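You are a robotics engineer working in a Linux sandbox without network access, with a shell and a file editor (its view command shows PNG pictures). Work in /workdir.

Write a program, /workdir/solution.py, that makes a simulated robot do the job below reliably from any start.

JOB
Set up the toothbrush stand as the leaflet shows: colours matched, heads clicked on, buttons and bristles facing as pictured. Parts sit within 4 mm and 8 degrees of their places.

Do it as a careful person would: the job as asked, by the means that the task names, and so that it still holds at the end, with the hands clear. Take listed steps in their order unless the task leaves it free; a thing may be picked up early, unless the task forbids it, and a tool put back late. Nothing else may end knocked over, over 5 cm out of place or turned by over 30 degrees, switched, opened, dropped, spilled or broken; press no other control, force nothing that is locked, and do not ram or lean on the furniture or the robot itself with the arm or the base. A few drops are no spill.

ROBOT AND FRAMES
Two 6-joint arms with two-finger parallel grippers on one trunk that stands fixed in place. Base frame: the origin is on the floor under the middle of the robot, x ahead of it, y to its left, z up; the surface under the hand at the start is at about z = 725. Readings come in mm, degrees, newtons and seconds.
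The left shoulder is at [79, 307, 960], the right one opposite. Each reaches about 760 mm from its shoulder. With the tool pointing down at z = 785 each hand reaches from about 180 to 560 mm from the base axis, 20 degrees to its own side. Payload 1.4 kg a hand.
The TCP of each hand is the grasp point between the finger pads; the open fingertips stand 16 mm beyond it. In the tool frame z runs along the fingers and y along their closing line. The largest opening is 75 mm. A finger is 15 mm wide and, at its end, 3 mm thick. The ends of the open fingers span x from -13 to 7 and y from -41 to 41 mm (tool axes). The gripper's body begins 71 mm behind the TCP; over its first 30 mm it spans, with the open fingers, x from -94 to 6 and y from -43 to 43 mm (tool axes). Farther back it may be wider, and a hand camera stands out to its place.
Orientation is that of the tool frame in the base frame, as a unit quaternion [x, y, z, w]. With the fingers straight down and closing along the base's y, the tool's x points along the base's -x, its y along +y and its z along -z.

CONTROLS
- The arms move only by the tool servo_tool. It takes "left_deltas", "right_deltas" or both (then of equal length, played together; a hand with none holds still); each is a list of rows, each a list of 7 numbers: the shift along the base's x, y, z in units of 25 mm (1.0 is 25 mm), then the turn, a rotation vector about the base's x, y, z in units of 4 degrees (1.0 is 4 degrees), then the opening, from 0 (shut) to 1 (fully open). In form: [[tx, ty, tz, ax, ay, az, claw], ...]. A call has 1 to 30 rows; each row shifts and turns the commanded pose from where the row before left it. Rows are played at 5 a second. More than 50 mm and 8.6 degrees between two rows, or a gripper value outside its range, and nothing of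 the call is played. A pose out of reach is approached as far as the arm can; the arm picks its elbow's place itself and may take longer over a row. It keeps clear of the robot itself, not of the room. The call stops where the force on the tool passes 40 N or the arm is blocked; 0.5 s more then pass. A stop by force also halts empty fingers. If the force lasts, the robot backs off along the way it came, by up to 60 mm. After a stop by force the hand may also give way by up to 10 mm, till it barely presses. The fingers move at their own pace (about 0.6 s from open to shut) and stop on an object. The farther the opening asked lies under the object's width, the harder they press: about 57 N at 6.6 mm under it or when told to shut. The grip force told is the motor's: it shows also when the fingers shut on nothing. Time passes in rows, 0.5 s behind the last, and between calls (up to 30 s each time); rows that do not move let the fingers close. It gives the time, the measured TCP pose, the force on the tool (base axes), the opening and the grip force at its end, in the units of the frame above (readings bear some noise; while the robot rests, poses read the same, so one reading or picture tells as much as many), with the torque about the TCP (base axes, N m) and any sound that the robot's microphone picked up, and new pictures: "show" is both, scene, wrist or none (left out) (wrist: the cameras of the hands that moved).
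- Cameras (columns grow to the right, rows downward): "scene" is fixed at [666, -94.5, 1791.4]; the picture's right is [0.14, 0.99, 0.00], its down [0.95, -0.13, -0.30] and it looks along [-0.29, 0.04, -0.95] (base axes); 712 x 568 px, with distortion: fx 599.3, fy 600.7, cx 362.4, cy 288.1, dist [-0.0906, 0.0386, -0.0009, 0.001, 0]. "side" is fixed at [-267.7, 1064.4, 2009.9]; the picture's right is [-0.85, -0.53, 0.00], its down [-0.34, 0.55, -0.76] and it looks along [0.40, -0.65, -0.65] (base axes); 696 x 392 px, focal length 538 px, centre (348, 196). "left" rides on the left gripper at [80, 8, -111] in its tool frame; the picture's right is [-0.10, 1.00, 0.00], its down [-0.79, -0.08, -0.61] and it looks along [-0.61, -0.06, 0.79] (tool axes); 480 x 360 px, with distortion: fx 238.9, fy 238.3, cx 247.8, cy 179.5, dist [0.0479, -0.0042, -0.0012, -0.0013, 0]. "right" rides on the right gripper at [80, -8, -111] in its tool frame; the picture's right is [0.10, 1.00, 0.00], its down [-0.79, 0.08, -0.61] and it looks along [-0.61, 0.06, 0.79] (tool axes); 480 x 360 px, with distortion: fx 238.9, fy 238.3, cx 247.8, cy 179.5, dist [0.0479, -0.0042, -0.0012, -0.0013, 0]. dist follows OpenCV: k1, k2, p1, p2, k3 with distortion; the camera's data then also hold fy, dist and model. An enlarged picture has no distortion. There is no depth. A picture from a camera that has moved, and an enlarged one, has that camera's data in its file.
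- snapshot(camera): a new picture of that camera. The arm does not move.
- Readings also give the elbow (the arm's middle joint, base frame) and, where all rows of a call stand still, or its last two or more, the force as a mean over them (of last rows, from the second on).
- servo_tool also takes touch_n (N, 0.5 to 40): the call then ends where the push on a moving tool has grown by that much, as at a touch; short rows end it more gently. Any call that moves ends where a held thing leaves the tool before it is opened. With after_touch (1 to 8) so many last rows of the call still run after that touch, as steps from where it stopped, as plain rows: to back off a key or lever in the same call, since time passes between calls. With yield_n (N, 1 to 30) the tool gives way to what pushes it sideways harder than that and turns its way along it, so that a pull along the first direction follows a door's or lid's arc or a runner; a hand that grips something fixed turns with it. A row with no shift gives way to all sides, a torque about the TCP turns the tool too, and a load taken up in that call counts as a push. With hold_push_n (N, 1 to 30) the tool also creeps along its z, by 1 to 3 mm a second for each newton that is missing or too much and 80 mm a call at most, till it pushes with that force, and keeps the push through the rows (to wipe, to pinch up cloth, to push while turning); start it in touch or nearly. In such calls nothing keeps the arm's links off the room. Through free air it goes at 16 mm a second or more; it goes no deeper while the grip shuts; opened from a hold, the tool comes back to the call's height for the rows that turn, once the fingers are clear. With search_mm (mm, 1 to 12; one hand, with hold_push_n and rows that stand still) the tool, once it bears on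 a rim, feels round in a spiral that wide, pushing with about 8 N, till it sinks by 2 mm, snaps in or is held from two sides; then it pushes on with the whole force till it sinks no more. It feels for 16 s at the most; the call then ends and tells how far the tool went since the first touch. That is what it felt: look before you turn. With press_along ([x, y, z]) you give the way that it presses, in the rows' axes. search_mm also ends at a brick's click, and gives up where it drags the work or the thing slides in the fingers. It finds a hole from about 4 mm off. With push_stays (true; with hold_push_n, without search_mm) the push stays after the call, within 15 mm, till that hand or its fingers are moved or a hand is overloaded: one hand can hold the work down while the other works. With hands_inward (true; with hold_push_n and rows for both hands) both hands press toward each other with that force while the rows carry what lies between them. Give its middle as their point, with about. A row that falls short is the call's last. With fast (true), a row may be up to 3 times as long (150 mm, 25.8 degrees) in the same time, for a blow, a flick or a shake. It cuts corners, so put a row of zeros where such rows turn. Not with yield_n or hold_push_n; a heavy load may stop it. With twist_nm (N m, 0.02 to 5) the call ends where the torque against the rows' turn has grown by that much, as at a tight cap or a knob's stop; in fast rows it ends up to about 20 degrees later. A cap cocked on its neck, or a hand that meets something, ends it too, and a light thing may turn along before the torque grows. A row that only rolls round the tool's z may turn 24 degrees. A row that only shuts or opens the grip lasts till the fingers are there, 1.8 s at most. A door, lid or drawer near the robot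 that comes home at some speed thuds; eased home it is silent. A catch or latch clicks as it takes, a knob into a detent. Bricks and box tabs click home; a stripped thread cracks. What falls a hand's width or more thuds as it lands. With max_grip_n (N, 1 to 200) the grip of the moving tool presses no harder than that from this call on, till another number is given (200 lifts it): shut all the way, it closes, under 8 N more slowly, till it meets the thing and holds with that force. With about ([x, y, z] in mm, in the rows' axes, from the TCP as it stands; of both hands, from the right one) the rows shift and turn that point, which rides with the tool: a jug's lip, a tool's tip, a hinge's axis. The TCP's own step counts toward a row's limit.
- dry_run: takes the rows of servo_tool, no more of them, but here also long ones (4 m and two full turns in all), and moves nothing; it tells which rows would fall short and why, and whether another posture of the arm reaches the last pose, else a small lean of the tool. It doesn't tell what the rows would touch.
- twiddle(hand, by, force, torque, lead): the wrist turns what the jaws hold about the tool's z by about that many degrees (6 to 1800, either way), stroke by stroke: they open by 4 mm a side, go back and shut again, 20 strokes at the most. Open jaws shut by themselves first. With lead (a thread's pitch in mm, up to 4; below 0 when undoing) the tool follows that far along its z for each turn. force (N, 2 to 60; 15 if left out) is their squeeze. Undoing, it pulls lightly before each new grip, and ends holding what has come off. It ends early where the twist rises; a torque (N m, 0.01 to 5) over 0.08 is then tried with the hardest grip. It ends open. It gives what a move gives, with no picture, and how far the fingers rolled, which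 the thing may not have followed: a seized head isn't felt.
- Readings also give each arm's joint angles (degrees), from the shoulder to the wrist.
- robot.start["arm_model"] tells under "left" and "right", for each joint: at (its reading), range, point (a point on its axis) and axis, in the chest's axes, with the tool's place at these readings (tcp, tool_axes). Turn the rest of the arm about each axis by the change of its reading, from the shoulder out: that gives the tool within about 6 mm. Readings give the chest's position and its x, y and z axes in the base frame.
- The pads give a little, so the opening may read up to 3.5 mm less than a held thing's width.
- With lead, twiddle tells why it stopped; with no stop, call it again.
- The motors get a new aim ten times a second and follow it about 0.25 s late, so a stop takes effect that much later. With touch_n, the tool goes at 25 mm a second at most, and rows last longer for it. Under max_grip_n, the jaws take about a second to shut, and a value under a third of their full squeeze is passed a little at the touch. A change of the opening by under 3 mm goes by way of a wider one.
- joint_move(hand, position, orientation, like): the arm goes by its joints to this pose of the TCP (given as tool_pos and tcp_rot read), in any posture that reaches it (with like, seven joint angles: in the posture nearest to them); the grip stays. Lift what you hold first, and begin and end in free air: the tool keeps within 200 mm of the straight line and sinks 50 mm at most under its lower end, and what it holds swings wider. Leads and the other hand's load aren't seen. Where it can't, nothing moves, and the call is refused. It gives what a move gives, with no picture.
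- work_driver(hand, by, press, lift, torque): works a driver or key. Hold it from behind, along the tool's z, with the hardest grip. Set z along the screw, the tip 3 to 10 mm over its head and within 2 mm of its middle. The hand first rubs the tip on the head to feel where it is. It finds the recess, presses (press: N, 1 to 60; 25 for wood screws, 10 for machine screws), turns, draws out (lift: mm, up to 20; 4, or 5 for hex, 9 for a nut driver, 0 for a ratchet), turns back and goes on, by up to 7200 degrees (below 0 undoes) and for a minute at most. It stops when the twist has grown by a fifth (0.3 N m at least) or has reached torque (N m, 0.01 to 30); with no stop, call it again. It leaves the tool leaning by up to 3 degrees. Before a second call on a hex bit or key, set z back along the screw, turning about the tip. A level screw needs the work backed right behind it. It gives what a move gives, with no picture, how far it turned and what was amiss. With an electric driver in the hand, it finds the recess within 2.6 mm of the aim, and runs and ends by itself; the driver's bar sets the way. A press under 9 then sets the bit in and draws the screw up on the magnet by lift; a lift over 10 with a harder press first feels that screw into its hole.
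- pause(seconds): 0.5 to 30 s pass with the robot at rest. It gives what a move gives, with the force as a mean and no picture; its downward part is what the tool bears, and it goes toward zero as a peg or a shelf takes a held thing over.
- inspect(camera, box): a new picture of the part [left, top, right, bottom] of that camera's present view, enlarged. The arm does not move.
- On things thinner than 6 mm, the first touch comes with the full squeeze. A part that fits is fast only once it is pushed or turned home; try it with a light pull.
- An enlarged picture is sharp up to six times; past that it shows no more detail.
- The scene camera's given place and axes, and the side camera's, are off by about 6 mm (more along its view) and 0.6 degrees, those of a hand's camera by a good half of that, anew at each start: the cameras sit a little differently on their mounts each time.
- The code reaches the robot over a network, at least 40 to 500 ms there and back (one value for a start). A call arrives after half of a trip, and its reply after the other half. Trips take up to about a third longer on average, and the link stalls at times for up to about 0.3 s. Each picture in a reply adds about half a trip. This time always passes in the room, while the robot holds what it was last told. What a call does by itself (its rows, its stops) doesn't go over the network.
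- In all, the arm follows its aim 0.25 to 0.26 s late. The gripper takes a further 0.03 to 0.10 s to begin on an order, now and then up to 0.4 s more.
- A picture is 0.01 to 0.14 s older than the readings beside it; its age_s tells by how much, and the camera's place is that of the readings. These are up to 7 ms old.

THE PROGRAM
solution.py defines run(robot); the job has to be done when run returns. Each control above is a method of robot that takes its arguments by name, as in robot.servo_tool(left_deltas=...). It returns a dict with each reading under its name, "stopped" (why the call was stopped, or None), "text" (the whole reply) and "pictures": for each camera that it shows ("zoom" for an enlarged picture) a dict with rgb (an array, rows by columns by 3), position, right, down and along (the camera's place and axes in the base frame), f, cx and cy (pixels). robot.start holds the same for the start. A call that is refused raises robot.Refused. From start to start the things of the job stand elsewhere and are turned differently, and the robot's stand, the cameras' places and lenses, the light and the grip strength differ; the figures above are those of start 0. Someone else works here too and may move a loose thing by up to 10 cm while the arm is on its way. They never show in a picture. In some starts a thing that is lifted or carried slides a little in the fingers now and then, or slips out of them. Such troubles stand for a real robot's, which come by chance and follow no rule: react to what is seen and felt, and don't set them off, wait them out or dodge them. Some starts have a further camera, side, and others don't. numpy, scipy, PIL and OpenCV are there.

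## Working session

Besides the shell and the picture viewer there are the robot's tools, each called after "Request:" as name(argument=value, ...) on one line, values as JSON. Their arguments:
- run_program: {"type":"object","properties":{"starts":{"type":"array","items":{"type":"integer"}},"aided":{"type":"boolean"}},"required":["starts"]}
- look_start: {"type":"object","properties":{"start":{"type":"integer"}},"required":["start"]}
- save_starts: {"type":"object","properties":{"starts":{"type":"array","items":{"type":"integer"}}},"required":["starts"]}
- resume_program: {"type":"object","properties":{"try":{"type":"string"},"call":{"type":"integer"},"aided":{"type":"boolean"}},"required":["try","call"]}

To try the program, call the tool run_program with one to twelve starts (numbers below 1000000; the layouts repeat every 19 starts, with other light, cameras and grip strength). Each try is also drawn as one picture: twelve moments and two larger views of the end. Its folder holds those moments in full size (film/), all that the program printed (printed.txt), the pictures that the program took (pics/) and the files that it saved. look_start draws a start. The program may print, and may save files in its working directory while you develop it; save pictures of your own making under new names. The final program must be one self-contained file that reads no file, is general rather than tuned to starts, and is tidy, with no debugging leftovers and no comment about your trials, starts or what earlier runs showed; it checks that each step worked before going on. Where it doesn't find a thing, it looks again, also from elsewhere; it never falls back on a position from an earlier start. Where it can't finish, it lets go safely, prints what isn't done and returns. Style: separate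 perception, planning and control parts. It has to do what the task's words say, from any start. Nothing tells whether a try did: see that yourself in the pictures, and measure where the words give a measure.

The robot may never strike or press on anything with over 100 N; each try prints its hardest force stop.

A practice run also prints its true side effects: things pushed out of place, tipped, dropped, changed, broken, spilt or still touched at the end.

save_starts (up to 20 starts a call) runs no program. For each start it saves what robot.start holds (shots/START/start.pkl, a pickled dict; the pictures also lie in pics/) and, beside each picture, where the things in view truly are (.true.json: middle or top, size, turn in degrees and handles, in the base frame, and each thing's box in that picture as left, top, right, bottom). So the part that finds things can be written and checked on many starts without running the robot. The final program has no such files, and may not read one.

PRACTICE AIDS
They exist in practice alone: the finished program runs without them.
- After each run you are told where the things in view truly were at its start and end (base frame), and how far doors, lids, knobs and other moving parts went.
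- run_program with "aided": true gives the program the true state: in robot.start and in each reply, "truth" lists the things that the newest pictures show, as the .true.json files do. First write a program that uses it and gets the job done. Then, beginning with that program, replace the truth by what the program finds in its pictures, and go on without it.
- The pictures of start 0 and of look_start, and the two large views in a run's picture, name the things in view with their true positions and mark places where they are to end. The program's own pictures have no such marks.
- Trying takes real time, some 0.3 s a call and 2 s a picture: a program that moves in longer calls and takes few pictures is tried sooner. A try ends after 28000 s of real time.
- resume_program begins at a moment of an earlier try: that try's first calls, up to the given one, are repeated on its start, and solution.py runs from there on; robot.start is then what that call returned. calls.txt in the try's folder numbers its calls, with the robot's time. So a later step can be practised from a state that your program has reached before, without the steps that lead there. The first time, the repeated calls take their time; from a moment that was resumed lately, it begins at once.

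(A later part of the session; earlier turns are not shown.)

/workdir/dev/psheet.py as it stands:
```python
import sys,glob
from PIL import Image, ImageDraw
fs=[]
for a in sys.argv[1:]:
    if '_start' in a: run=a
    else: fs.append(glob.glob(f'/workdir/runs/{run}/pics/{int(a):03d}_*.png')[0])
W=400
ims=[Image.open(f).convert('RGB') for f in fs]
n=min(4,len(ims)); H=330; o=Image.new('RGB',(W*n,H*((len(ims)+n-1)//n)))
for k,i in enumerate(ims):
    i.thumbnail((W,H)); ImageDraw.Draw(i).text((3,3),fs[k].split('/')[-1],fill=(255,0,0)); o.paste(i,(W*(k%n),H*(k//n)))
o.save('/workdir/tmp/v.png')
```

```bash
cd /workdir; for s in 207 212 214; do echo == $s; cat runs/026_start$s/printed.txt | head -60; ls runs/026_start$s; done; cat dev/harness.py; cat dev/calls.py; cat dev/use.sh; ls dev
```

```text
== 207
Trouble: stopped in row 9 (left hand): the held thing left the tool; the commanded pose is now the measured one.
Trouble: no place for the purple handle.
Trouble: no place for the purple handle.
Trouble: no place for the purple handle.
Trouble: no place for the purple handle.
Trouble: no place for the purple handle.
Trouble: no place for the purple handle.
Trouble: no place for the purple handle.
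Trouble: no place for the purple handle.
Trouble: no place for the purple handle.
Trouble: no place for the purple handle.
Trouble: no place for the purple handle.
Trouble: no place for the purple handle.
Trouble: no place for the purple handle.
Trouble: no place for the purple handle.
Trouble: no place for the purple handle.
Trouble: no place for the purple handle.
Trouble: no place for the purple handle.
Trouble: no place for the purple handle.
Trouble: no place for the purple handle.
Trouble: no place for the purple handle.
Trouble: no place for the purple handle.
Trouble: no place for the purple handle.
Trouble: no place for the purple handle.
Trouble: no place for the purple handle.
Trouble: the work has shifted.
The stand is set up.
calls.txt
film
film.png
pics
printed.txt
solution.py
== 212
Trouble: the work has shifted.
Trouble: stopped in row 2 (right hand): the held thing left the tool; the commanded pose is now the measured one.
Trouble: no place for the dispenser.
Trouble: no place for the dispenser.
Trouble: no place for the dispenser.
Trouble: no place for the dispenser.
Trouble: no place for the dispenser.
Trouble: no place for the dispenser.
Trouble: no place for the dispenser.
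Trouble: no place for the dispenser.
Trouble: stopped in row 12 (right hand): the held thing left the tool; the commanded pose is now the measured one.
Trouble: no place for the dispenser.
Trouble: no place for the dispenser.
Trouble: no place for the dispenser.
Trouble: no place for the dispenser.
Trouble: no place for the dispenser.
Trouble: no place for the dispenser.
Trouble: no place for the dispenser.
Trouble: no place for the dispenser.
Not done: dispenser.
calls.txt
film
film.png
pics
printed.txt
solution.py
== 214
Trouble: the stand can't be gripped.
Trouble: the rack is not to be found.
Trouble: the orange ring is not to be found.
Trouble: the first head is not to be found.
Trouble: the second head is not to be found.
Trouble: the third head is not to be found.
Trouble: the orange ring is not to be found.
Trouble: the orange ring is not to be found.
Trouble: the first head is not to be found.
Trouble: the first head is not to be found.
Trouble: the second head is not to be found.
Trouble: the second head is not to be found.
Trouble: the third head is not to be found.
Trouble: the third head is not to be found.
Trouble: a pose is out of the left arm's reach.
Trouble: a pose is out of the left arm's reach.
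Trouble: a pose is out of the left arm's reach.
Trouble: the work has shifted.
Trouble: a pose is out of the left arm's reach.
Trouble: the orange ring is not to be found.
Trouble: the orange ring is not to be found.
Trouble: the first head is not to be found.
Trouble: the first head is not to be found.
Trouble: the second head is not to be found.
Trouble: the second head is not to be found.
Trouble: the third head is not to be found.
Trouble: the third head is not to be found.
Trouble: a pose is out of the left arm's reach.
Trouble: a pose is out of the left arm's reach.
Trouble: a pose is out of the left arm's reach.
Trouble: a pose is out of the left arm's reach.
Not done: orange ring, first head, second head, third head, beaker.
calls.txt
film
film.png
pics
printed.txt
solution.py
"Development wrapper: records calls, draws overlays, logs."
import sys; sys.path.insert(0,'/workdir/dev')
from load import *
import time,traceback,builtins
class Cap(BaseException): pass
class Rec:
    def __init__(s,robot):
        s.r=robot; s.start=robot.start; s.Refused=robot.Refused; s.f=open('calls.pkl','wb'); s.n=0; s.clock=0; s.last=robot.start
        s._keep('start',{},robot.start)
    def _keep(s,name,k,r):
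        q=dict(r); q['pictures']={c:dict(p,rgb=cv2.imencode('.png',p['rgb'])[1]) for c,p in (r.get('pictures') or {}).items()}
        pickle.dump((name,k,q),s.f); s.f.flush()
    def __getattr__(s,name):
        def call(**k):
            if s.clock>G.cap: raise Cap('dev time cap')
            r=getattr(s.r,name)(**k); s.n+=1; s._keep(name,k,r); s.last=r; s.clock=r.get('clock',s.clock)
            if name=='servo_tool':
                extra=[l for l in r['text'].split('\n') if l.split(':')[0] not in s.start and 'allow' not in l and 'mean force' not in l and not l.startswith(('truth','stops so far'))]
                if extra or r['stopped']: log('   !!',r['stopped'] or '',extra)
            return r
        return call
class Replay:
    class Refused(Exception): pass
    class End(BaseException): pass
    def __init__(s,folder):
        s.f=open(folder+'/calls.pkl','rb'); s.n=s.clock=0; s.start=s.last=s._next('start')
    def _next(s,name):
        try: n,k,r=pickle.load(s.f)
        except EOFError: raise s.End('end')
        if n!=name: raise s.End(f'deviates at {s.n}: {name} for {n}')
        for p in r['pictures'].values(): p['rgb']=cv2.imdecode(p['rgb'],1)
        return r
    def __getattr__(s,name):
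        def call(**k): s.n+=1; s.last=s._next(name); s.clock=s.last.get('clock',s.clock); return s.last
        return call
G=types.SimpleNamespace(robot=None,file=None,matches=[],draw=True,verbose=True,cap=2000)
def log(*a):
    r=G.robot; print(f"[{r.n} {r.clock:.0f}s]",*a,file=G.file,flush=True)
def patch():
    M=S.Match; follow=S.Scene._follow; see=S.Scene.see
    class Spy(M):
        def __init__(m,view,solids,pose,doubt,others):
            M.__init__(m,view,solids,pose,doubt,others); m.pose=pose@from_twist(m.twist); G.matches.append(m)
    S.Match=Spy
    def f(sc,view,thing):
        G.matches=[]; follow(sc,view,thing)
        ms=[m for m in G.matches if m.count]
        if ms:
            m=max(ms,key=lambda m:m.support); G.items.append((m,m.pose))
            G.notes.append(f"{(thing.label or '')[:2]}{thing.kind[:4]}:{m.count}/{m.support:.2f}/{m.surprise:.0f}"+('w' if m is not ms[0] else '')+('' if thing.seen==sc.count else ' MISS' if thing.missed==sc.count else ' -'))
    S.Scene._follow=f
    def s(sc,name,picture,enlarged=False,**k):
        G.items=[];G.notes=[]; v=see(sc,name,picture,enlarged,**k)
        if v is not None:
            pickle.dump(dict(n=G.robot.n,name=name,zoom=enlarged,wood=sc.wood[name],cam=v.camera.pose,camdoubt=sc.belief.doubt(v.camera,None),edges=sc.edges,
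                things={t.name:(t.kind,t.label,t.pose,t.faced,t.parent.name if t.parent else None) for t in sc.known()},lost=[t.name for t in sc.things.values() if t.lost],
                hands={h.name:(h.errors,h.reading,h.opening) for h in sc.hands.values()}),G.views); G.views.flush()
            if G.verbose: log('      see',name,'z' if enlarged else '',' '.join(G.notes))
            if G.draw: Image.fromarray(overlay(v,G.items,1.5 if not enlarged else 1)).save(f'ov/{G.robot.n:04d}_{name}.jpg',quality=88)
        return v
    S.Scene.see=s
def begin(robot):
    if not isinstance(robot,Replay): open('source.py','w').write(source())
    G.robot=robot if isinstance(robot,Replay) else Rec(robot); G.file=open('log.txt','w'); G.views=open('views.pkl','wb'); os.makedirs('ov',exist_ok=True); patch(); return G.robot
def true_of(thing,reply=None):
    key={'stand':'toothbrush stand','holder':'handle holder','rack':'brush head rack','dispenser':'toothpaste dispenser','beaker':'rinsing beaker','handle':'toothbrush handle','ring':'marker ring','head':'brush head'}[thing.kind]
    T=(reply or G.robot.last).get('truth') or []
    T=T['things'] if isinstance(T,dict) else T
    c=[t for t in T if t['name']==key]
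    if not c: return None
    t=min(c,key=lambda t:norm(np.array(t['centre'])-apply(thing.pose,thing.middle[None])[0]))
    return {k:t[k] for k in ('centre','yaw','tilt','foot_top_z')}
import glob,os,sys
run=sys.argv[1]; a,b=(int(sys.argv[2]),int(sys.argv[3])) if len(sys.argv)>2 else (0,9999)
calls=[l.split() for l in open(f'/workdir/runs/{run}/calls.txt')]
pics=sorted({(int(os.path.basename(f).split('_')[0]),os.path.basename(f).split('_')[1][:-4]) for f in glob.glob(f'/workdir/runs/{run}/pics/*.png')})
pics=[p for p in pics if p[0]>0]
k=0; t0=0; out=[]
for c in calls:
    t=float(c[1])
    if c[3] in('snapshot','inspect'):
        s=f"{pics[k][0]}{pics[k][1][0].upper() if pics[k][1]!='side' else 'D'}"+(f"\n[{c[0]} {t:.0f}s]" if pics[k][1]=='scene' else ''); k+=1
    else: s=f'({t-t0:.1f})'
    t0=t
    if a<=int(c[0])<=b: out.append(s)
print(' '.join(out))
#!/bin/bash
# use.sh dev|final
if [ "$1" = final ]; then cat /workdir/src/*.py > /workdir/solution.py; else printf "import sys; sys.path.insert(0,'/workdir/dev')\nfrom ${2:-tracer} import run\n" > /workdir/solution.py; fi
__pycache__
armov.py
bench.py
brief.sh
btnfit.py
buttontest.py
calib.py
calls.py
ctl.py
data.py
dbg1.py
drops.json
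droptest.py
dump.py
ed.py
exp1.py
exp2.py
feas.py
feas2.py
harness.py
headfit.py
inhand.py
kin.py
lag.py
lag2.py
layout.py
lint.py
load.py
lyingtest.py
offline.py
paletest.py
pic.py
psheet.py
resume.py
rim.py
searchtest.py
seattest.py
shape.json
shape.py
sheet.py
show.sh
state.py
stripes.py
stripes_data.py
topdown.py
tracer.py
track.py
tufteval.py
tufteval2.py
tufts.py
twisttest.py
use.sh
worst.py
yawbad.py
yawtest.py
yawtest2.py
```

```bash
cd /workdir; cat src/20_models.py src/30_belief.py
```

```text
# =====================================================================
# Models: every thing is a list of convex solids in its own frame, with the
# origin in the middle of its foot, z up and the front toward -y.
# =====================================================================

TABLE_Z = 725.0
COLOURS = ('green', 'orange', 'purple')


class Solid:
    """A convex solid of one colour. The outline of a traced one is matched in pictures."""

    def __init__(self, colour, points, traced=True):
        hull = ConvexHull(points)
        self.colour, self.traced = colour, traced
        self.points = np.asarray(points, float)[hull.vertices]
        self.planes = np.unique(hull.equations.round(4), axis=0)
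        self.centre = (self.points.min(0) + self.points.max(0)) / 2
        self.radius = norm(self.points - self.centre).max()

    def cloud(self):
        """Points all over the surface, some millimetres apart."""
        spacing, points = np.clip(self.radius / 22, 5, 12), [self.points]
        for a, b, c in self.points[ConvexHull(self.points).simplices]:
            u, v = np.meshgrid(*[np.linspace(0, 1, int(1.5 * norm(end - a) / spacing) + 2) for end in (b, c)])
            points.append(a + np.c_[u[u + v < 1.001], v[u + v < 1.001]] @ [b - a, c - a])
        points = np.vstack(points)
        return points[np.unique((points / spacing).round(), axis=0, return_index=True)[1]]

    def bounds(self):
        """A few planes that enclose the solid."""
        if len(self.planes) <= 26:
            return self.planes
        normals = unit(np.array([n for n in itertools.product((-1, 0, 1), repeat=3) if any(n)], float))
        return np.c_[normals, -(normals @ self.points.T).max(1)]

    def entry(self, origin, rays):
        """Where each unit ray from the origin enters the solid; inf where it misses."""
        depth = np.full(len(rays), np.inf)
        offset = self.centre - origin
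        near = offset @ offset - (rays @ offset) ** 2 < self.radius ** 2
        if near.any():
            slope = rays[near] @ self.planes[:, :3].T
            reach = -(self.planes[:, :3] @ origin + self.planes[:, 3]) / np.where(slope == 0, 1e-9, slope)
            enter = np.where(slope < 0, reach, -np.inf).max(1)
            leave = np.where(slope >= 0, reach, np.inf).min(1)
            depth[near] = np.where((enter < leave) & (enter > 0), enter, np.inf)
        return depth


def lathe(colour, profile, pose=np.eye(4), traced=True):
    """Solid of revolution from (radius, height) pairs."""
    angles = np.linspace(0, 2 * np.pi, 48 if traced else 12, endpoint=False)
    rims = [np.c_[radius * np.cos(angles), radius * np.sin(angles), np.full(len(angles), z)]
            for radius, z in profile]
    return Solid(colour, apply(pose, np.vstack(rims)), traced)


def block(colour, xs, ys, zs, traced=True):
    return Solid(colour, np.array(list(itertools.product(xs, ys, zs)), float), traced)


def plate(colour, length, width, bottom, top, bevel):
    cuts = ((bevel, 0, bevel), (0, bevel, bevel), (bevel, bevel, 0))
    return Solid(colour, np.array([(sx * (length / 2 - dx), sy * (width / 2 - dy), z) for dx, dy, dz in cuts
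                                   for sx in (-1, 1) for sy in (-1, 1) for z in (bottom + dz, top - dz)]))


def facing_front(z):
    """Pose whose z points to the front at this height."""
    return shift(z=z) @ turn('x', 90)


SOCKET_X = {'green': -117.5, 'orange': -62.5, 'purple': -7.5, 'white': 47.5}
PEG_X, STAND_FLOOR, RIM_TOP, SOCKET_TOP, PEG_TOP = 112.5, 12.0, 17.0, 35.0, 60.0
HOLDER_X, HOLDER_FLOOR, HOLDER_TOP = (-65.0, 0.0, 65.0), 6.0, 20.0
RACK_X, RACK_Y, RACK_FLOOR, RACK_TOP = (-50.0, 0.0, 50.0), 27.5, 8.0, 22.0
SHOULDER_Z, NECK_Z, HANDLE_TOP, BUTTON_Z, DISC_Z = 122.0, 130.0, 148.0, 81.4, 64.2


def stand_solids():
    sockets = [lathe(colour, [(radius, STAND_FLOOR), (radius, SOCKET_TOP)], shift(x))
               for (colour, x), radius in zip(SOCKET_X.items(), (18.7, 18.7, 18.7, 19.2))]
    return [plate('slate', 305, 80, 0, STAND_FLOOR, 1.5), *sockets,
            lathe('slate', [(33, STAND_FLOOR), (33, RIM_TOP)], shift(PEG_X), traced=False),
            lathe('steel', [(6, STAND_FLOOR), (6, PEG_TOP)], shift(PEG_X), traced=False)]


def holder_solids():
    cups = [lathe('white', [(19, 4), (19, HOLDER_TOP)], shift(x), traced=False) for x in HOLDER_X]
    return [plate('white', 200, 70, 1, 4, 0.5), *cups]


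def rack_solids():
    pegs = [lathe('white', [(radius, RACK_FLOOR), (radius, RACK_TOP)], shift(x, y), traced=False)
            for x in RACK_X for y, radius in ((-RACK_Y, 3.7), (RACK_Y, 2.5))]
    return [plate('sky', 150, 100, RACK_FLOOR - 3, RACK_FLOOR, 1), *pegs]


def handle_solids(colour):
    return [lathe(colour, [(13.5, 0), (13.5, 90), (12, 110.5), (9.4, SHOULDER_Z)]),
            lathe('white', [(5, SHOULDER_Z), (5, NECK_Z - 1), (4, NECK_Z)]),
            lathe('steel', [(1.9, NECK_Z), (1.9, HANDLE_TOP)], traced=False),
            lathe('white', [(5.25, 13.4), (5.25, 14.2)], facing_front(BUTTON_Z))]


def ring_solids(colour):
    return [lathe(colour, [(9, 0), (9, 8)])]


def head_solids():
    return [lathe('white', [(7.1, 0), (6.45, 21), (3.9, 32.4)]), lathe('white', [(3.9, 32.4), (3.1, 70.3)]),
            lathe('white', [(6.3, -1), (6.3, 4.2)], facing_front(DISC_Z)),
            lathe('bristle', [(6.1, 4.2), (6.1, 12.7)], facing_front(DISC_Z))]


def plain_head_solids():
    """A head that may face any way."""
    return [head_solids()[0], lathe('white', [(3.9, 32.4), (3.35, 57)]),
            lathe('bristle', [(13, 57), (13, 71)], traced=False)]


def tuft_solids():
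    """A head's bristles tuft by tuft: a white core, and around it twelve of which every third is white."""
    tufts = [('blue' if angle % 90 else 'white', 4.87, angle) for angle in range(0, 360, 30)]
    tufts += [('white', 2.4, angle) for angle in range(30, 360, 60)] + [('white', 0, 0)]
    return [lathe(colour, [(1.05, 4.9), (1.05, 12.3)], facing_front(DISC_Z) @ turn('z', angle) @ shift(radius), False)
            for colour, radius, angle in tufts]


def dispenser_solids():
    return [lathe('white', [(14, 0), (14, 33)]), lathe('teal', [(14, 33), (14, 43)]),
            lathe('white', [(14, 43), (14, 95), (12, 98)]), lathe('teal', [(12, 98), (12, 107.5), (9.2, 116)])]


def beaker_solids():
    return [lathe('yellow', [(28, 0), (23.8, 75), (23, 76)])]


def leaflet_solids():
    gable = ((0, 0), (193, 0), (135, 265))
    return [Solid('white', np.array([(x, y, z) for x in (-210, 210) for y, z in gable]), traced=False)]


def finger_solids(side, offset=0.0):
    """One finger in the tool's axes with its pad at y = side * offset."""
    def piece(sections, traced):
        return Solid('dark', np.array([(x, side * (y + offset), z) for z, xs, ys in sections for x in xs for y in ys]),
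                     traced)

    knuckle, middle = (-12, (-31, 6.5), (0, 6.7)), (-40, (-58, 6.5), (1.8, 18.5))
    return [piece([(16, (-3.5, 5.5), (0.3, 2.3)), (14.5, (-6, 6.5), (0, 3)), knuckle], True),
            piece([knuckle, middle], False),
            piece([middle, (-53, (-90, 6.5), (2.6, 24)), (-66, (-94, 6.5), (3, 24))], False)]


def hand_solids(hand):
    """The gripper without its fingers, and the camera on its stalk, in the tool's axes."""
    y = 8 if hand == 'left' else -8
    camera = apply(shift(80, y, -111) @ turn('y', -38), CORNERS * (13, 13, 14) - 8 * UP)
    return [block('dark', (-94, 8), (-43, 43), (-101, -66), traced=False),
            block('dark', (-98, -14), (-30, 30), (-200, -101), traced=False),
            block('dark', (-14, 66), (min(y, 0) - 6, max(y, 0) + 6), (-128, -106), traced=False),
            Solid('dark', camera, False)]


FINGER_SOLIDS = {side: finger_solids(side) for side in (-1, 1)}
FINGERTIP = np.array([point for point in FINGER_SOLIDS[1][0].points if point[2] > 14])


def placed_fingers(tool, opening):
    return [(solid, tool @ shift(y=side * opening / 2)) for side, solids in FINGER_SOLIDS.items() for solid in solids]


# Upper arm, forearm and wrist, each with the number of the joint frame that carries it.
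ARM_SOLIDS = [(1, block('dark', (-38, 38), (-45, 45), (-30, 300), traced=False)),
              (2, block('dark', (-35, 280), (-42, 42), (20, 98), traced=False)),
              (3, block('dark', (-35, 112), (-38, 38), (-32, 98), traced=False))]
# The shelf that carries the arms. The robot keeps a hand's camera a margin off it, and out of the arm's foot.
SHELF, SHELF_MARGIN = block('dark', (-60, 152), (-432, 432), (798, 862), traced=False), (11, 0, 11)
ARM_FOOT = lathe('dark', [(72, -98), (72, 45)], traced=False)


# =====================================================================
# Perception, part 1: one Kalman filter over the errors of the arms and the
# cameras and over the poses of all things.
# =====================================================================


class Node:
    """A frame that hangs on a parent (None: the room) and may have solids."""

    def __init__(self, name, local, parent=None, solids=()):
        self.name, self.local, self.parent, self.solids = name, local, parent, list(solids)
        self.slots = None

    @property
    def pose(self):
        return self.local if self.parent is None else self.parent.pose @ self.local

    def jacobian(self, size):
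        """Twist of this frame, in its own axes, for a change of each state."""
        matrix = np.zeros((6, size))
        if self.parent is not None:
            matrix += adjoint(inverse(self.local)) @ self.parent.jacobian(size)
        if self.slots is not None:
            matrix[:, self.slots] += np.eye(6)
        return matrix

    def correct(self, change):
        self.local = self.local @ from_twist(change)

    @property
    def root(self):
        return self if self.parent is None else self.parent.root

    def rides_on(self, node):
        return self is node or (self.parent is not None and self.parent.rides_on(node))


class Hand(Node):
    """The true tool frame. Its states are the joints' offsets, a steady error and a drifting error in base
    axes, and the play of the base joint."""

    DEVIATION = np.r_[np.full(6, 1.6 * DEG), spread(6.5, 6.5, 0.6, 0.6), spread(1.6, 1.6, 0.25, 0.25), 0.1 * DEG]

    def __init__(self, name, reading):
        super().__init__(name, reading, solids=hand_solids(name))
        self.errors, self.reading, self.opening, self.held = np.zeros(len(self.DEVIATION)), reading, 0.0, None
        self.mishaps = []                       # tool poses at which a grasp has failed
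        self.gripped, self.insecure = 0.0, False        # the opening on the held thing; whether that has slipped

    def _bend(self, joints):
        """How far the joints truly are from what their motors read."""
        pitch, bend = joints[..., 1:4].sum(-1) * DEG, np.zeros(joints.shape) + self.errors[:6] / DEG
        bend[..., 0] += self.errors[18] / DEG
        bend[..., 3] += 0.8 * np.cos(pitch)
        bend[..., 4] -= 0.84 * np.sin(pitch) * np.sin(joints[..., 4] * DEG)
        return bend

    def frames_at(self, joints):
        """The true frames of the links and, last, of the tool at these motor readings."""
        error = self.errors[6:12] + self.errors[12:18]
        return [moved(pose, error[:3], error[3:] / DEG) for pose in arm_frames(self.name, joints + self._bend(joints))]

    def joints_for(self, poses):
        """What the motors must read for the tool to be truly at these poses; nan where it is out of reach."""
        error = self.errors[6:12] + self.errors[12:18]
        joints, slack = arm_joints(self.name, moved(poses, -error[:3], -error[3:] / DEG))
        joints = joints - self._bend(joints - self._bend(joints))
        return np.where(slack[..., None] > 0, joints, np.nan)

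    @property
    def joints(self):
        return arm_joints(self.name, self.reading)[0]

    def jacobian(self, size):
        joints = arm_jacobian(self.name, self.joints + self._bend(self.joints))
        base = adjoint(frame(self.local[:3, :3].T))
        matrix = np.zeros((6, size))
        matrix[:, self.slots] = np.hstack([joints, base, base, joints[:, :1]])
        return matrix

    def correct(self, change):
        self.errors = self.errors + change
        self.local = self.frames_at(self.joints)[-1]

    def take_reading(self, reading, belief):
        offset, rotation = gap_between(self.reading, reading)
        self.reading = reading
        way = norm(offset) + 3 * norm(rotation)
        keep = np.ones(len(self.errors))
        if way > 0.6:
            keep[12:18], keep[18] = np.exp(-way / 400), np.exp(-way / 1.5)
        belief.fade(self, keep, self.DEVIATION)
        self.correct((keep - 1) * self.errors)

    def slipped(self, tolerance=0.06):
        return abs(self.opening - self.gripped) > tolerance * self.gripped

    def fingers(self):
        return finger_solids(-1, self.opening / 2) + finger_solids(1, self.opening / 2)

    def placed(self, joints=None, opening=None):
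        """All solids of this arm with their poses, as it is now or at other readings."""
        frames = self.frames_at(self.joints if joints is None else joints)
        return ([(solid, frames[link]) for link, solid in ARM_SOLIDS] + [(solid, frames[-1]) for solid in self.solids]
                + placed_fingers(frames[-1], self.opening if opening is None else opening))


class Belief:
    def __init__(self):
        self.nodes, self.covariance = [], np.zeros((0, 0))

    def add(self, node, deviation):
        size = len(self.covariance)
        node.slots = np.arange(size, size + len(deviation))
        self.covariance = np.pad(self.covariance, (0, len(deviation)))
        self.nodes.append(node)
        self.loosen(node, deviation)
        return node

    def loosen(self, node, deviation):
        """Adds doubt, given as standard deviations or as a covariance."""
        self.covariance[np.ix_(node.slots, node.slots)] += deviation if deviation.ndim == 2 else np.diag(deviation ** 2)

    def fade(self, node, keep, deviation):
        """Keeps only a share of what is known of each of the node's states."""
        self.covariance[node.slots, :] *= keep[:, None]
        self.covariance[:, node.slots] *= keep
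        self.loosen(node, deviation * np.sqrt(1 - keep ** 2))

    def reset(self, node, parent, local, deviation):
        """Forgets all that was known of a node and starts it anew."""
        node.parent, node.local = parent, local
        self.fade(node, np.zeros(6), np.zeros(6))
        self.loosen(node, deviation)

    def relative(self, node, reference):
        """Pose of the node in the reference's frame (None: the room), with its Jacobian."""
        size = len(self.covariance)
        if reference is None:
            return node.pose, node.jacobian(size)
        pose = inverse(reference.pose) @ node.pose
        return pose, node.jacobian(size) - adjoint(inverse(pose)) @ reference.jacobian(size)

    def doubt(self, node, reference):
        jacobian = self.relative(node, reference)[1]
        return jacobian @ self.covariance @ jacobian.T

    def hang(self, node, parent, change=np.eye(4)):
        """From now on the node moves with this parent; it stays where it is, but for a change in its own axes."""
        local, jacobian = self.relative(node, parent)
        node.parent, node.local, jacobian = parent, local @ change, adjoint(inverse(change)) @ jacobian
        self.covariance[node.slots, :] = jacobian @ self.covariance
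        self.covariance[:, node.slots] = self.covariance @ jacobian.T

    def update(self, jacobian, information, pull):
        """Takes in a measurement of jacobian @ state, given as information and information @ value."""
        shared = self.covariance @ jacobian.T
        gain = shared @ np.linalg.inv(np.eye(len(pull)) + information @ jacobian @ shared)
        change = gain @ pull
        self.covariance -= gain @ information @ shared.T
        self.covariance = (self.covariance + self.covariance.T) / 2
        for node in self.nodes:
            node.correct(change[node.slots])

    def pin(self, node, reference, pose, deviation, axes=np.eye(4)):
        """Takes in that the node lies at this pose in the reference's frame. The deviations are along the node's own
        axes, or along others given in its frame."""
        now, jacobian = self.relative(node, reference)
        information = np.linalg.inv(carried(deviation, axes))
        self.update(jacobian, information, information @ to_twist(inverse(now) @ pose))
```

```bash
cd /workdir; python dev/calls.py 026_start212 | tr '\n' ' ' | grep -o "48[0-9][A-Z].*" | head -c 1500; echo; python dev/psheet.py 026_start212 497 509 512 514 516 518 520 522 524 526 528 530; cat dev/lyingtest.py; cat dev/state.py
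```

```text
480Z (2.1) (2.4) 483Z (11.2) (1.2) (1.0) 488S [444 854s] 489Z (9.6) 491R 492Z (8.2) (4.9) (7.0) (3.1) 497L (2.5) 499L 500Z (2.7) 502Z (1.6) 504Z (2.0) 507Z (1.9) 509Z (1.6) (2.3) 512Z (5.0) 514S [469 914s] (4.5) 516S [471 918s] (4.1) 518S [473 923s] (3.9) 520S [475 927s] (4.0) 522S [477 932s] (3.6) 524S [479 935s] (4.1) 526S [481 940s] (3.5) 528S [483 944s] (4.2) (1.2) (1.3) (2.2) 533L 534Z (5.7) 536R (2.5) 538R 539Z (2.6) 541Z (2.2) 543Z (1.6) 545Z (1.6) 547Z (2.2) (2.3) 550Z (6.2) 552R (3.1) 554R (8.5) 557L (1.9) 559Z 560Z (1.7) 562Z 563Z (3.6) (1.2) (1.3) (3.0) (1.1) 569S [523 1013s] (5.2) 571R 572Z (7.3) (4.3) (7.0) (2.4) 577S [531 1040s] 578Z (8.1) (1.7) 581R 582Z (7.8) 584R 585Z (5.5) 587R 588Z (9.1) (1.8) (7.0) (4.0) 593L (3.6) 595L 596Z (2.5) 599Z (2.1) 601Z (2.8) 603Z (1.7) (1.9) (1.3) (1.2) (2.5) 609L 610Z 611S [564 1115s] (8.9) (1.8) 614R 615Z (6.1) 617L (2.9) 619L 620Z (2.0) 622Z (2.6) 624Z (2.2) 626Z (1.6) 628Z (1.6) 630Z (1.5) (2.3) 633Z (4.7) 635S [588 1159s] (4.9) 637S [590 1164s] (4.5) 639S [592 1169s] (4.5) 641S [594 1174s] (3.5) 643S [596 1178s] (4.0) 645S [598 1182s] (3.5) 647S [600 1186s] (3.8) 649S [602 1190s] (4.2) (1.2) (1.3) (2.4) 654L 655Z (7.3) (4.9) (7.0) (1.8) 660S [613 1222s] 661Z (8.3) (2.3) 664R 665Z (5.1) 667R 668Z (6.3) 670R 671Z (5.0) 673R 674Z (7.6) (1.3) 

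"lyingtest.py kinds n : plans for fallen parts at random places"
from load import *
import time
STATES={'head':('017_start101',464,'third head'),'ring':('017_start101',260,'purple ring'),'handle':('017_start105',69,'orange handle'),'dispenser':('017_start101',539,'dispenser'),'beaker':('017_start105',394,'beaker'),'head2':('017_start106',499,'third head')}
def state(run,n):
    j=pickle.load(open(f'/workdir/runs/{run}/state_{n}.pkl','rb'))
    for t in j.things.values():
        f=Thing(t.kind,t.label); t.plain,t.patches,t.clues,t.refuted=f.plain,f.patches,[],[]
    for h in j.scene.hands.values(): h.held=None
    return j
def describe(g):
    y=g[:3,1]; hd=np.arctan2(y[1],y[0])/DEG-90; z=(turn('z',-hd)@g)[:3,2]; return f"hd{wrap(hd):.0f} t{np.arctan2(z[0],-z[2])/DEG:.0f}"
if __name__=='__main__':
  for kind in sys.argv[1].split(','):
    run,n,name=STATES[kind]; j=state(run,n); sc=j.scene; th=j.things[name]; seat=j.seats[th]; rnd=np.random.default_rng(1); th.parent=None; th.known=False
    pts=cloud_of([i for t in sc.known() for i in t.placed()]); print(kind,'stand',table_pose(j.things['stand'].pose).round())
    for i in range(int(sys.argv[2])):
        while 1:
            p=np.r_[rnd.uniform((300,-400),(620,400)),TABLE_Z+th.radius]; yaw=rnd.uniform(-180,180); roll=rnd.choice([100,260])
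            th.local=shift(*p)@turn('z',yaw)@turn('x',LYING[th.kind])@turn('z',roll)@shift(*-th.middle); th.parent=None
            gap=cdist(cloud_of([(s,th.local) for s in th.solids]),pts).min()
            if sc.inland(p)>th.middle[2] and gap>5: break
        th.known=th.faced=True; out=f'{p[:2].round()} top->{wrap(yaw-90):4.0f} gap {gap:3.0f}:'; t0=time.time()
        for step in range(5):
            cost,hand,g=Transfer(sc,th,seat).taking()
            out+=f' take {cost:.1f}'
            if not np.isfinite(cost): out+=' FAIL'; break
            H=sc.hands[hand]; tool=th.pose@g; out+=f' {hand} {describe(tool)} (g{np.arccos(-g[2,2])/DEG:.0f})'
            H.local=tool; H.held=th; th.parent=H; th.local=inverse(g)
            T=Transfer(sc,th,seat); cost,place=T.setting(); what='seat' if place and place.base else 'spot'
            if not np.isfinite(cost): (cost,place),what=(T.laying(),'lay') if th.lying else (Transfer(sc,th,None).setting(),'aside')
            out+=f' -> {what} {cost:.1f}'; H.held=None; th.parent=None
            if not np.isfinite(cost): out+=' FAIL'; break
            th.local=place.pose
            if place.base: out+=f' off {yaw_of(place.local):.0f} OK'; break
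            out+=f' {place.pose[:2,3].round()};'
        print(out,f'{time.time()-t0:.0f}s',flush=True)
"state.py RUN n : replays a run up to call n and pickles the job"
import sys; sys.path.insert(0,'/workdir/dev')
from tracer import *
run_,n=sys.argv[1],int(sys.argv[2])
d=f'/workdir/tmp/replay_{run_}'; os.makedirs(d,exist_ok=True); os.chdir(d); G.draw=False
class R(Replay):
    def _next(s,name):
        if s.n>n: raise s.End('reached')
        return Replay._next(s,name)
robot=begin(R('/workdir/runs/'+run_)); install()
j=S.Job(robot)
try: j.run()
except Replay.End as e: print(e)
j.worker.driver.robot=None
for t in j.things.values(): t.clues=[]
pickle.dump(j,open(f'/workdir/runs/{run_}/state_{n}.pkl','wb'))Traceback (most recent call last):
  File "/workdir/dev/psheet.py", line 6, in <module>
    else: fs.append(glob.glob(f'/workdir/runs/{run}/pics/{int(a):03d}_*.png')[0])
                    ~~~~~~~~~~~~~~~~~~~~~~~~~~~~~~~~~~~~~~~~~~~~~~~~~~~~~~~~~^^^
IndexError: list index out of range
```

View /workdir/tmp/v.png

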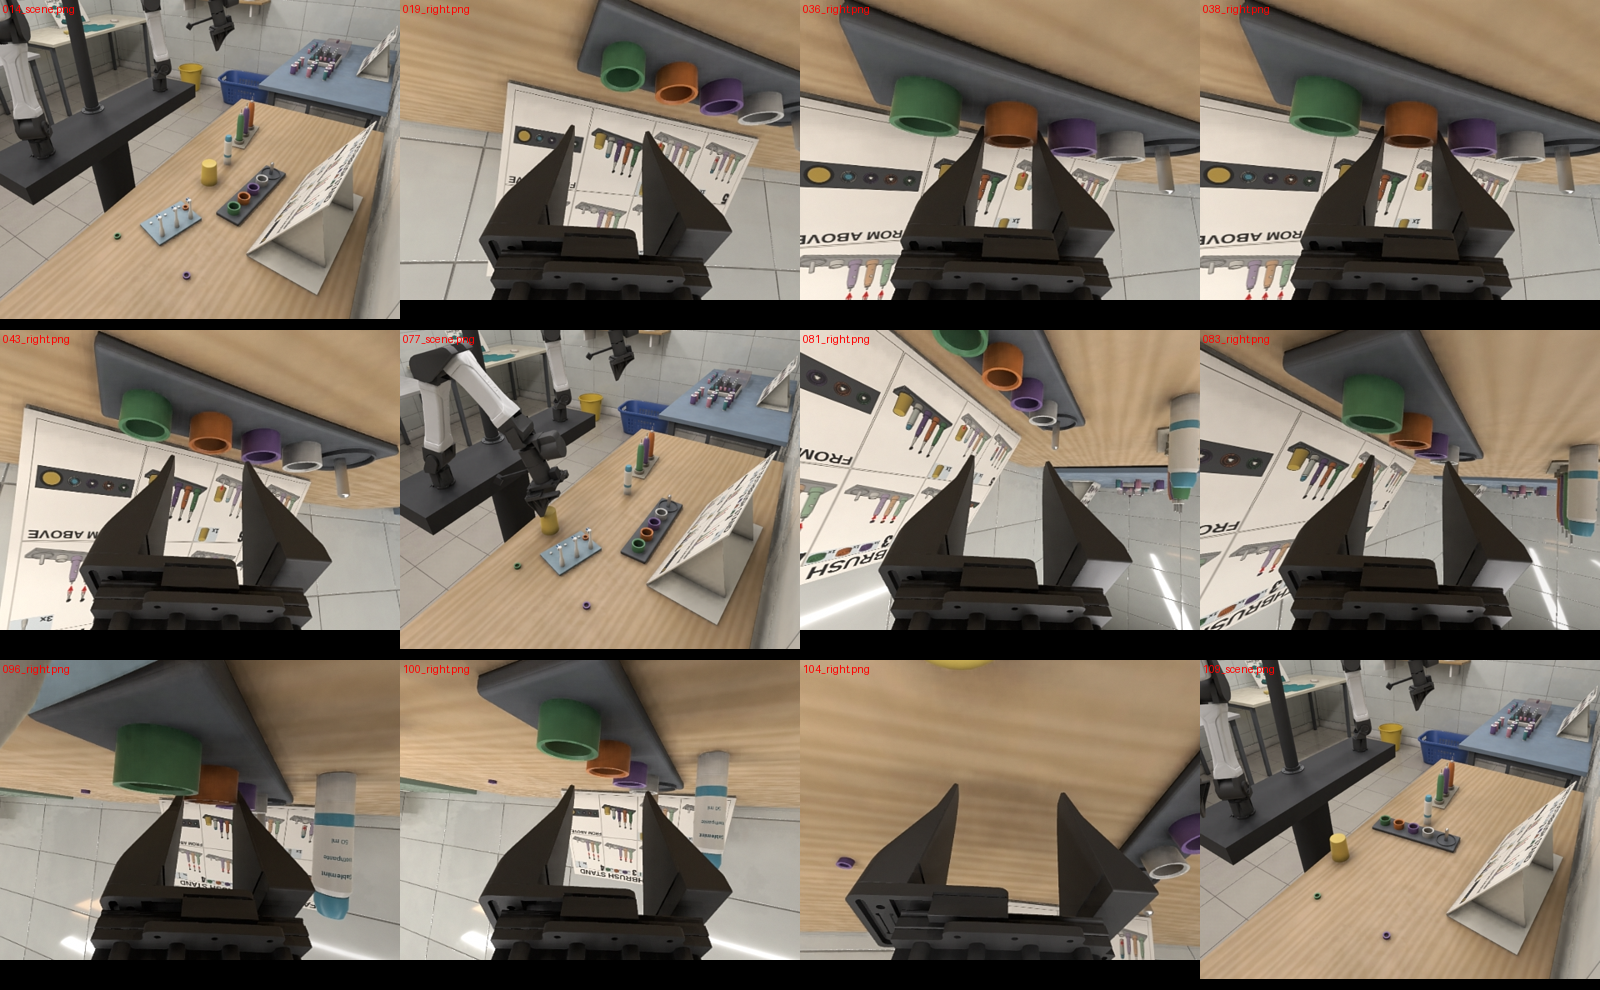

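```bash
cd /workdir; python dev/psheet.py 026_start212 488 491 497 499 500 507 509 512 514 533 633 635; cat runs/026_start212/pics/512_*.json; echo; cat runs/026_start212/pics/509_*.json; echo; cat runs/026_start212/pics/633_*.json
```

```text
{"position": [440.2, 27.6, 910.6], "right": [-0.8604, 0.5048, -0.0699], "down": [0.5065, 0.8623, -0.0076], "along": [0.0565, -0.042, -0.9976], "f": 345.9, "cx": 232.9, "cy": 178.1, "age_s": 0.1}
{"position": [443.1, 28.2, 886.0], "right": [-0.8591, 0.5063, -0.0746], "down": [0.5082, 0.8612, -0.0078], "along": [0.0603, -0.0445, -0.9972], "f": 350.1, "cx": 228.7, "cy": 180.2, "age_s": 0.087}
{"position": [439.0, 26.6, 908.6], "right": [-0.867, 0.4948, -0.0599], "down": [0.4963, 0.8681, -0.012], "along": [0.046, -0.0401, -0.9981], "f": 344.6, "cx": 234.3, "cy": 171.7, "age_s": 0.073}
```

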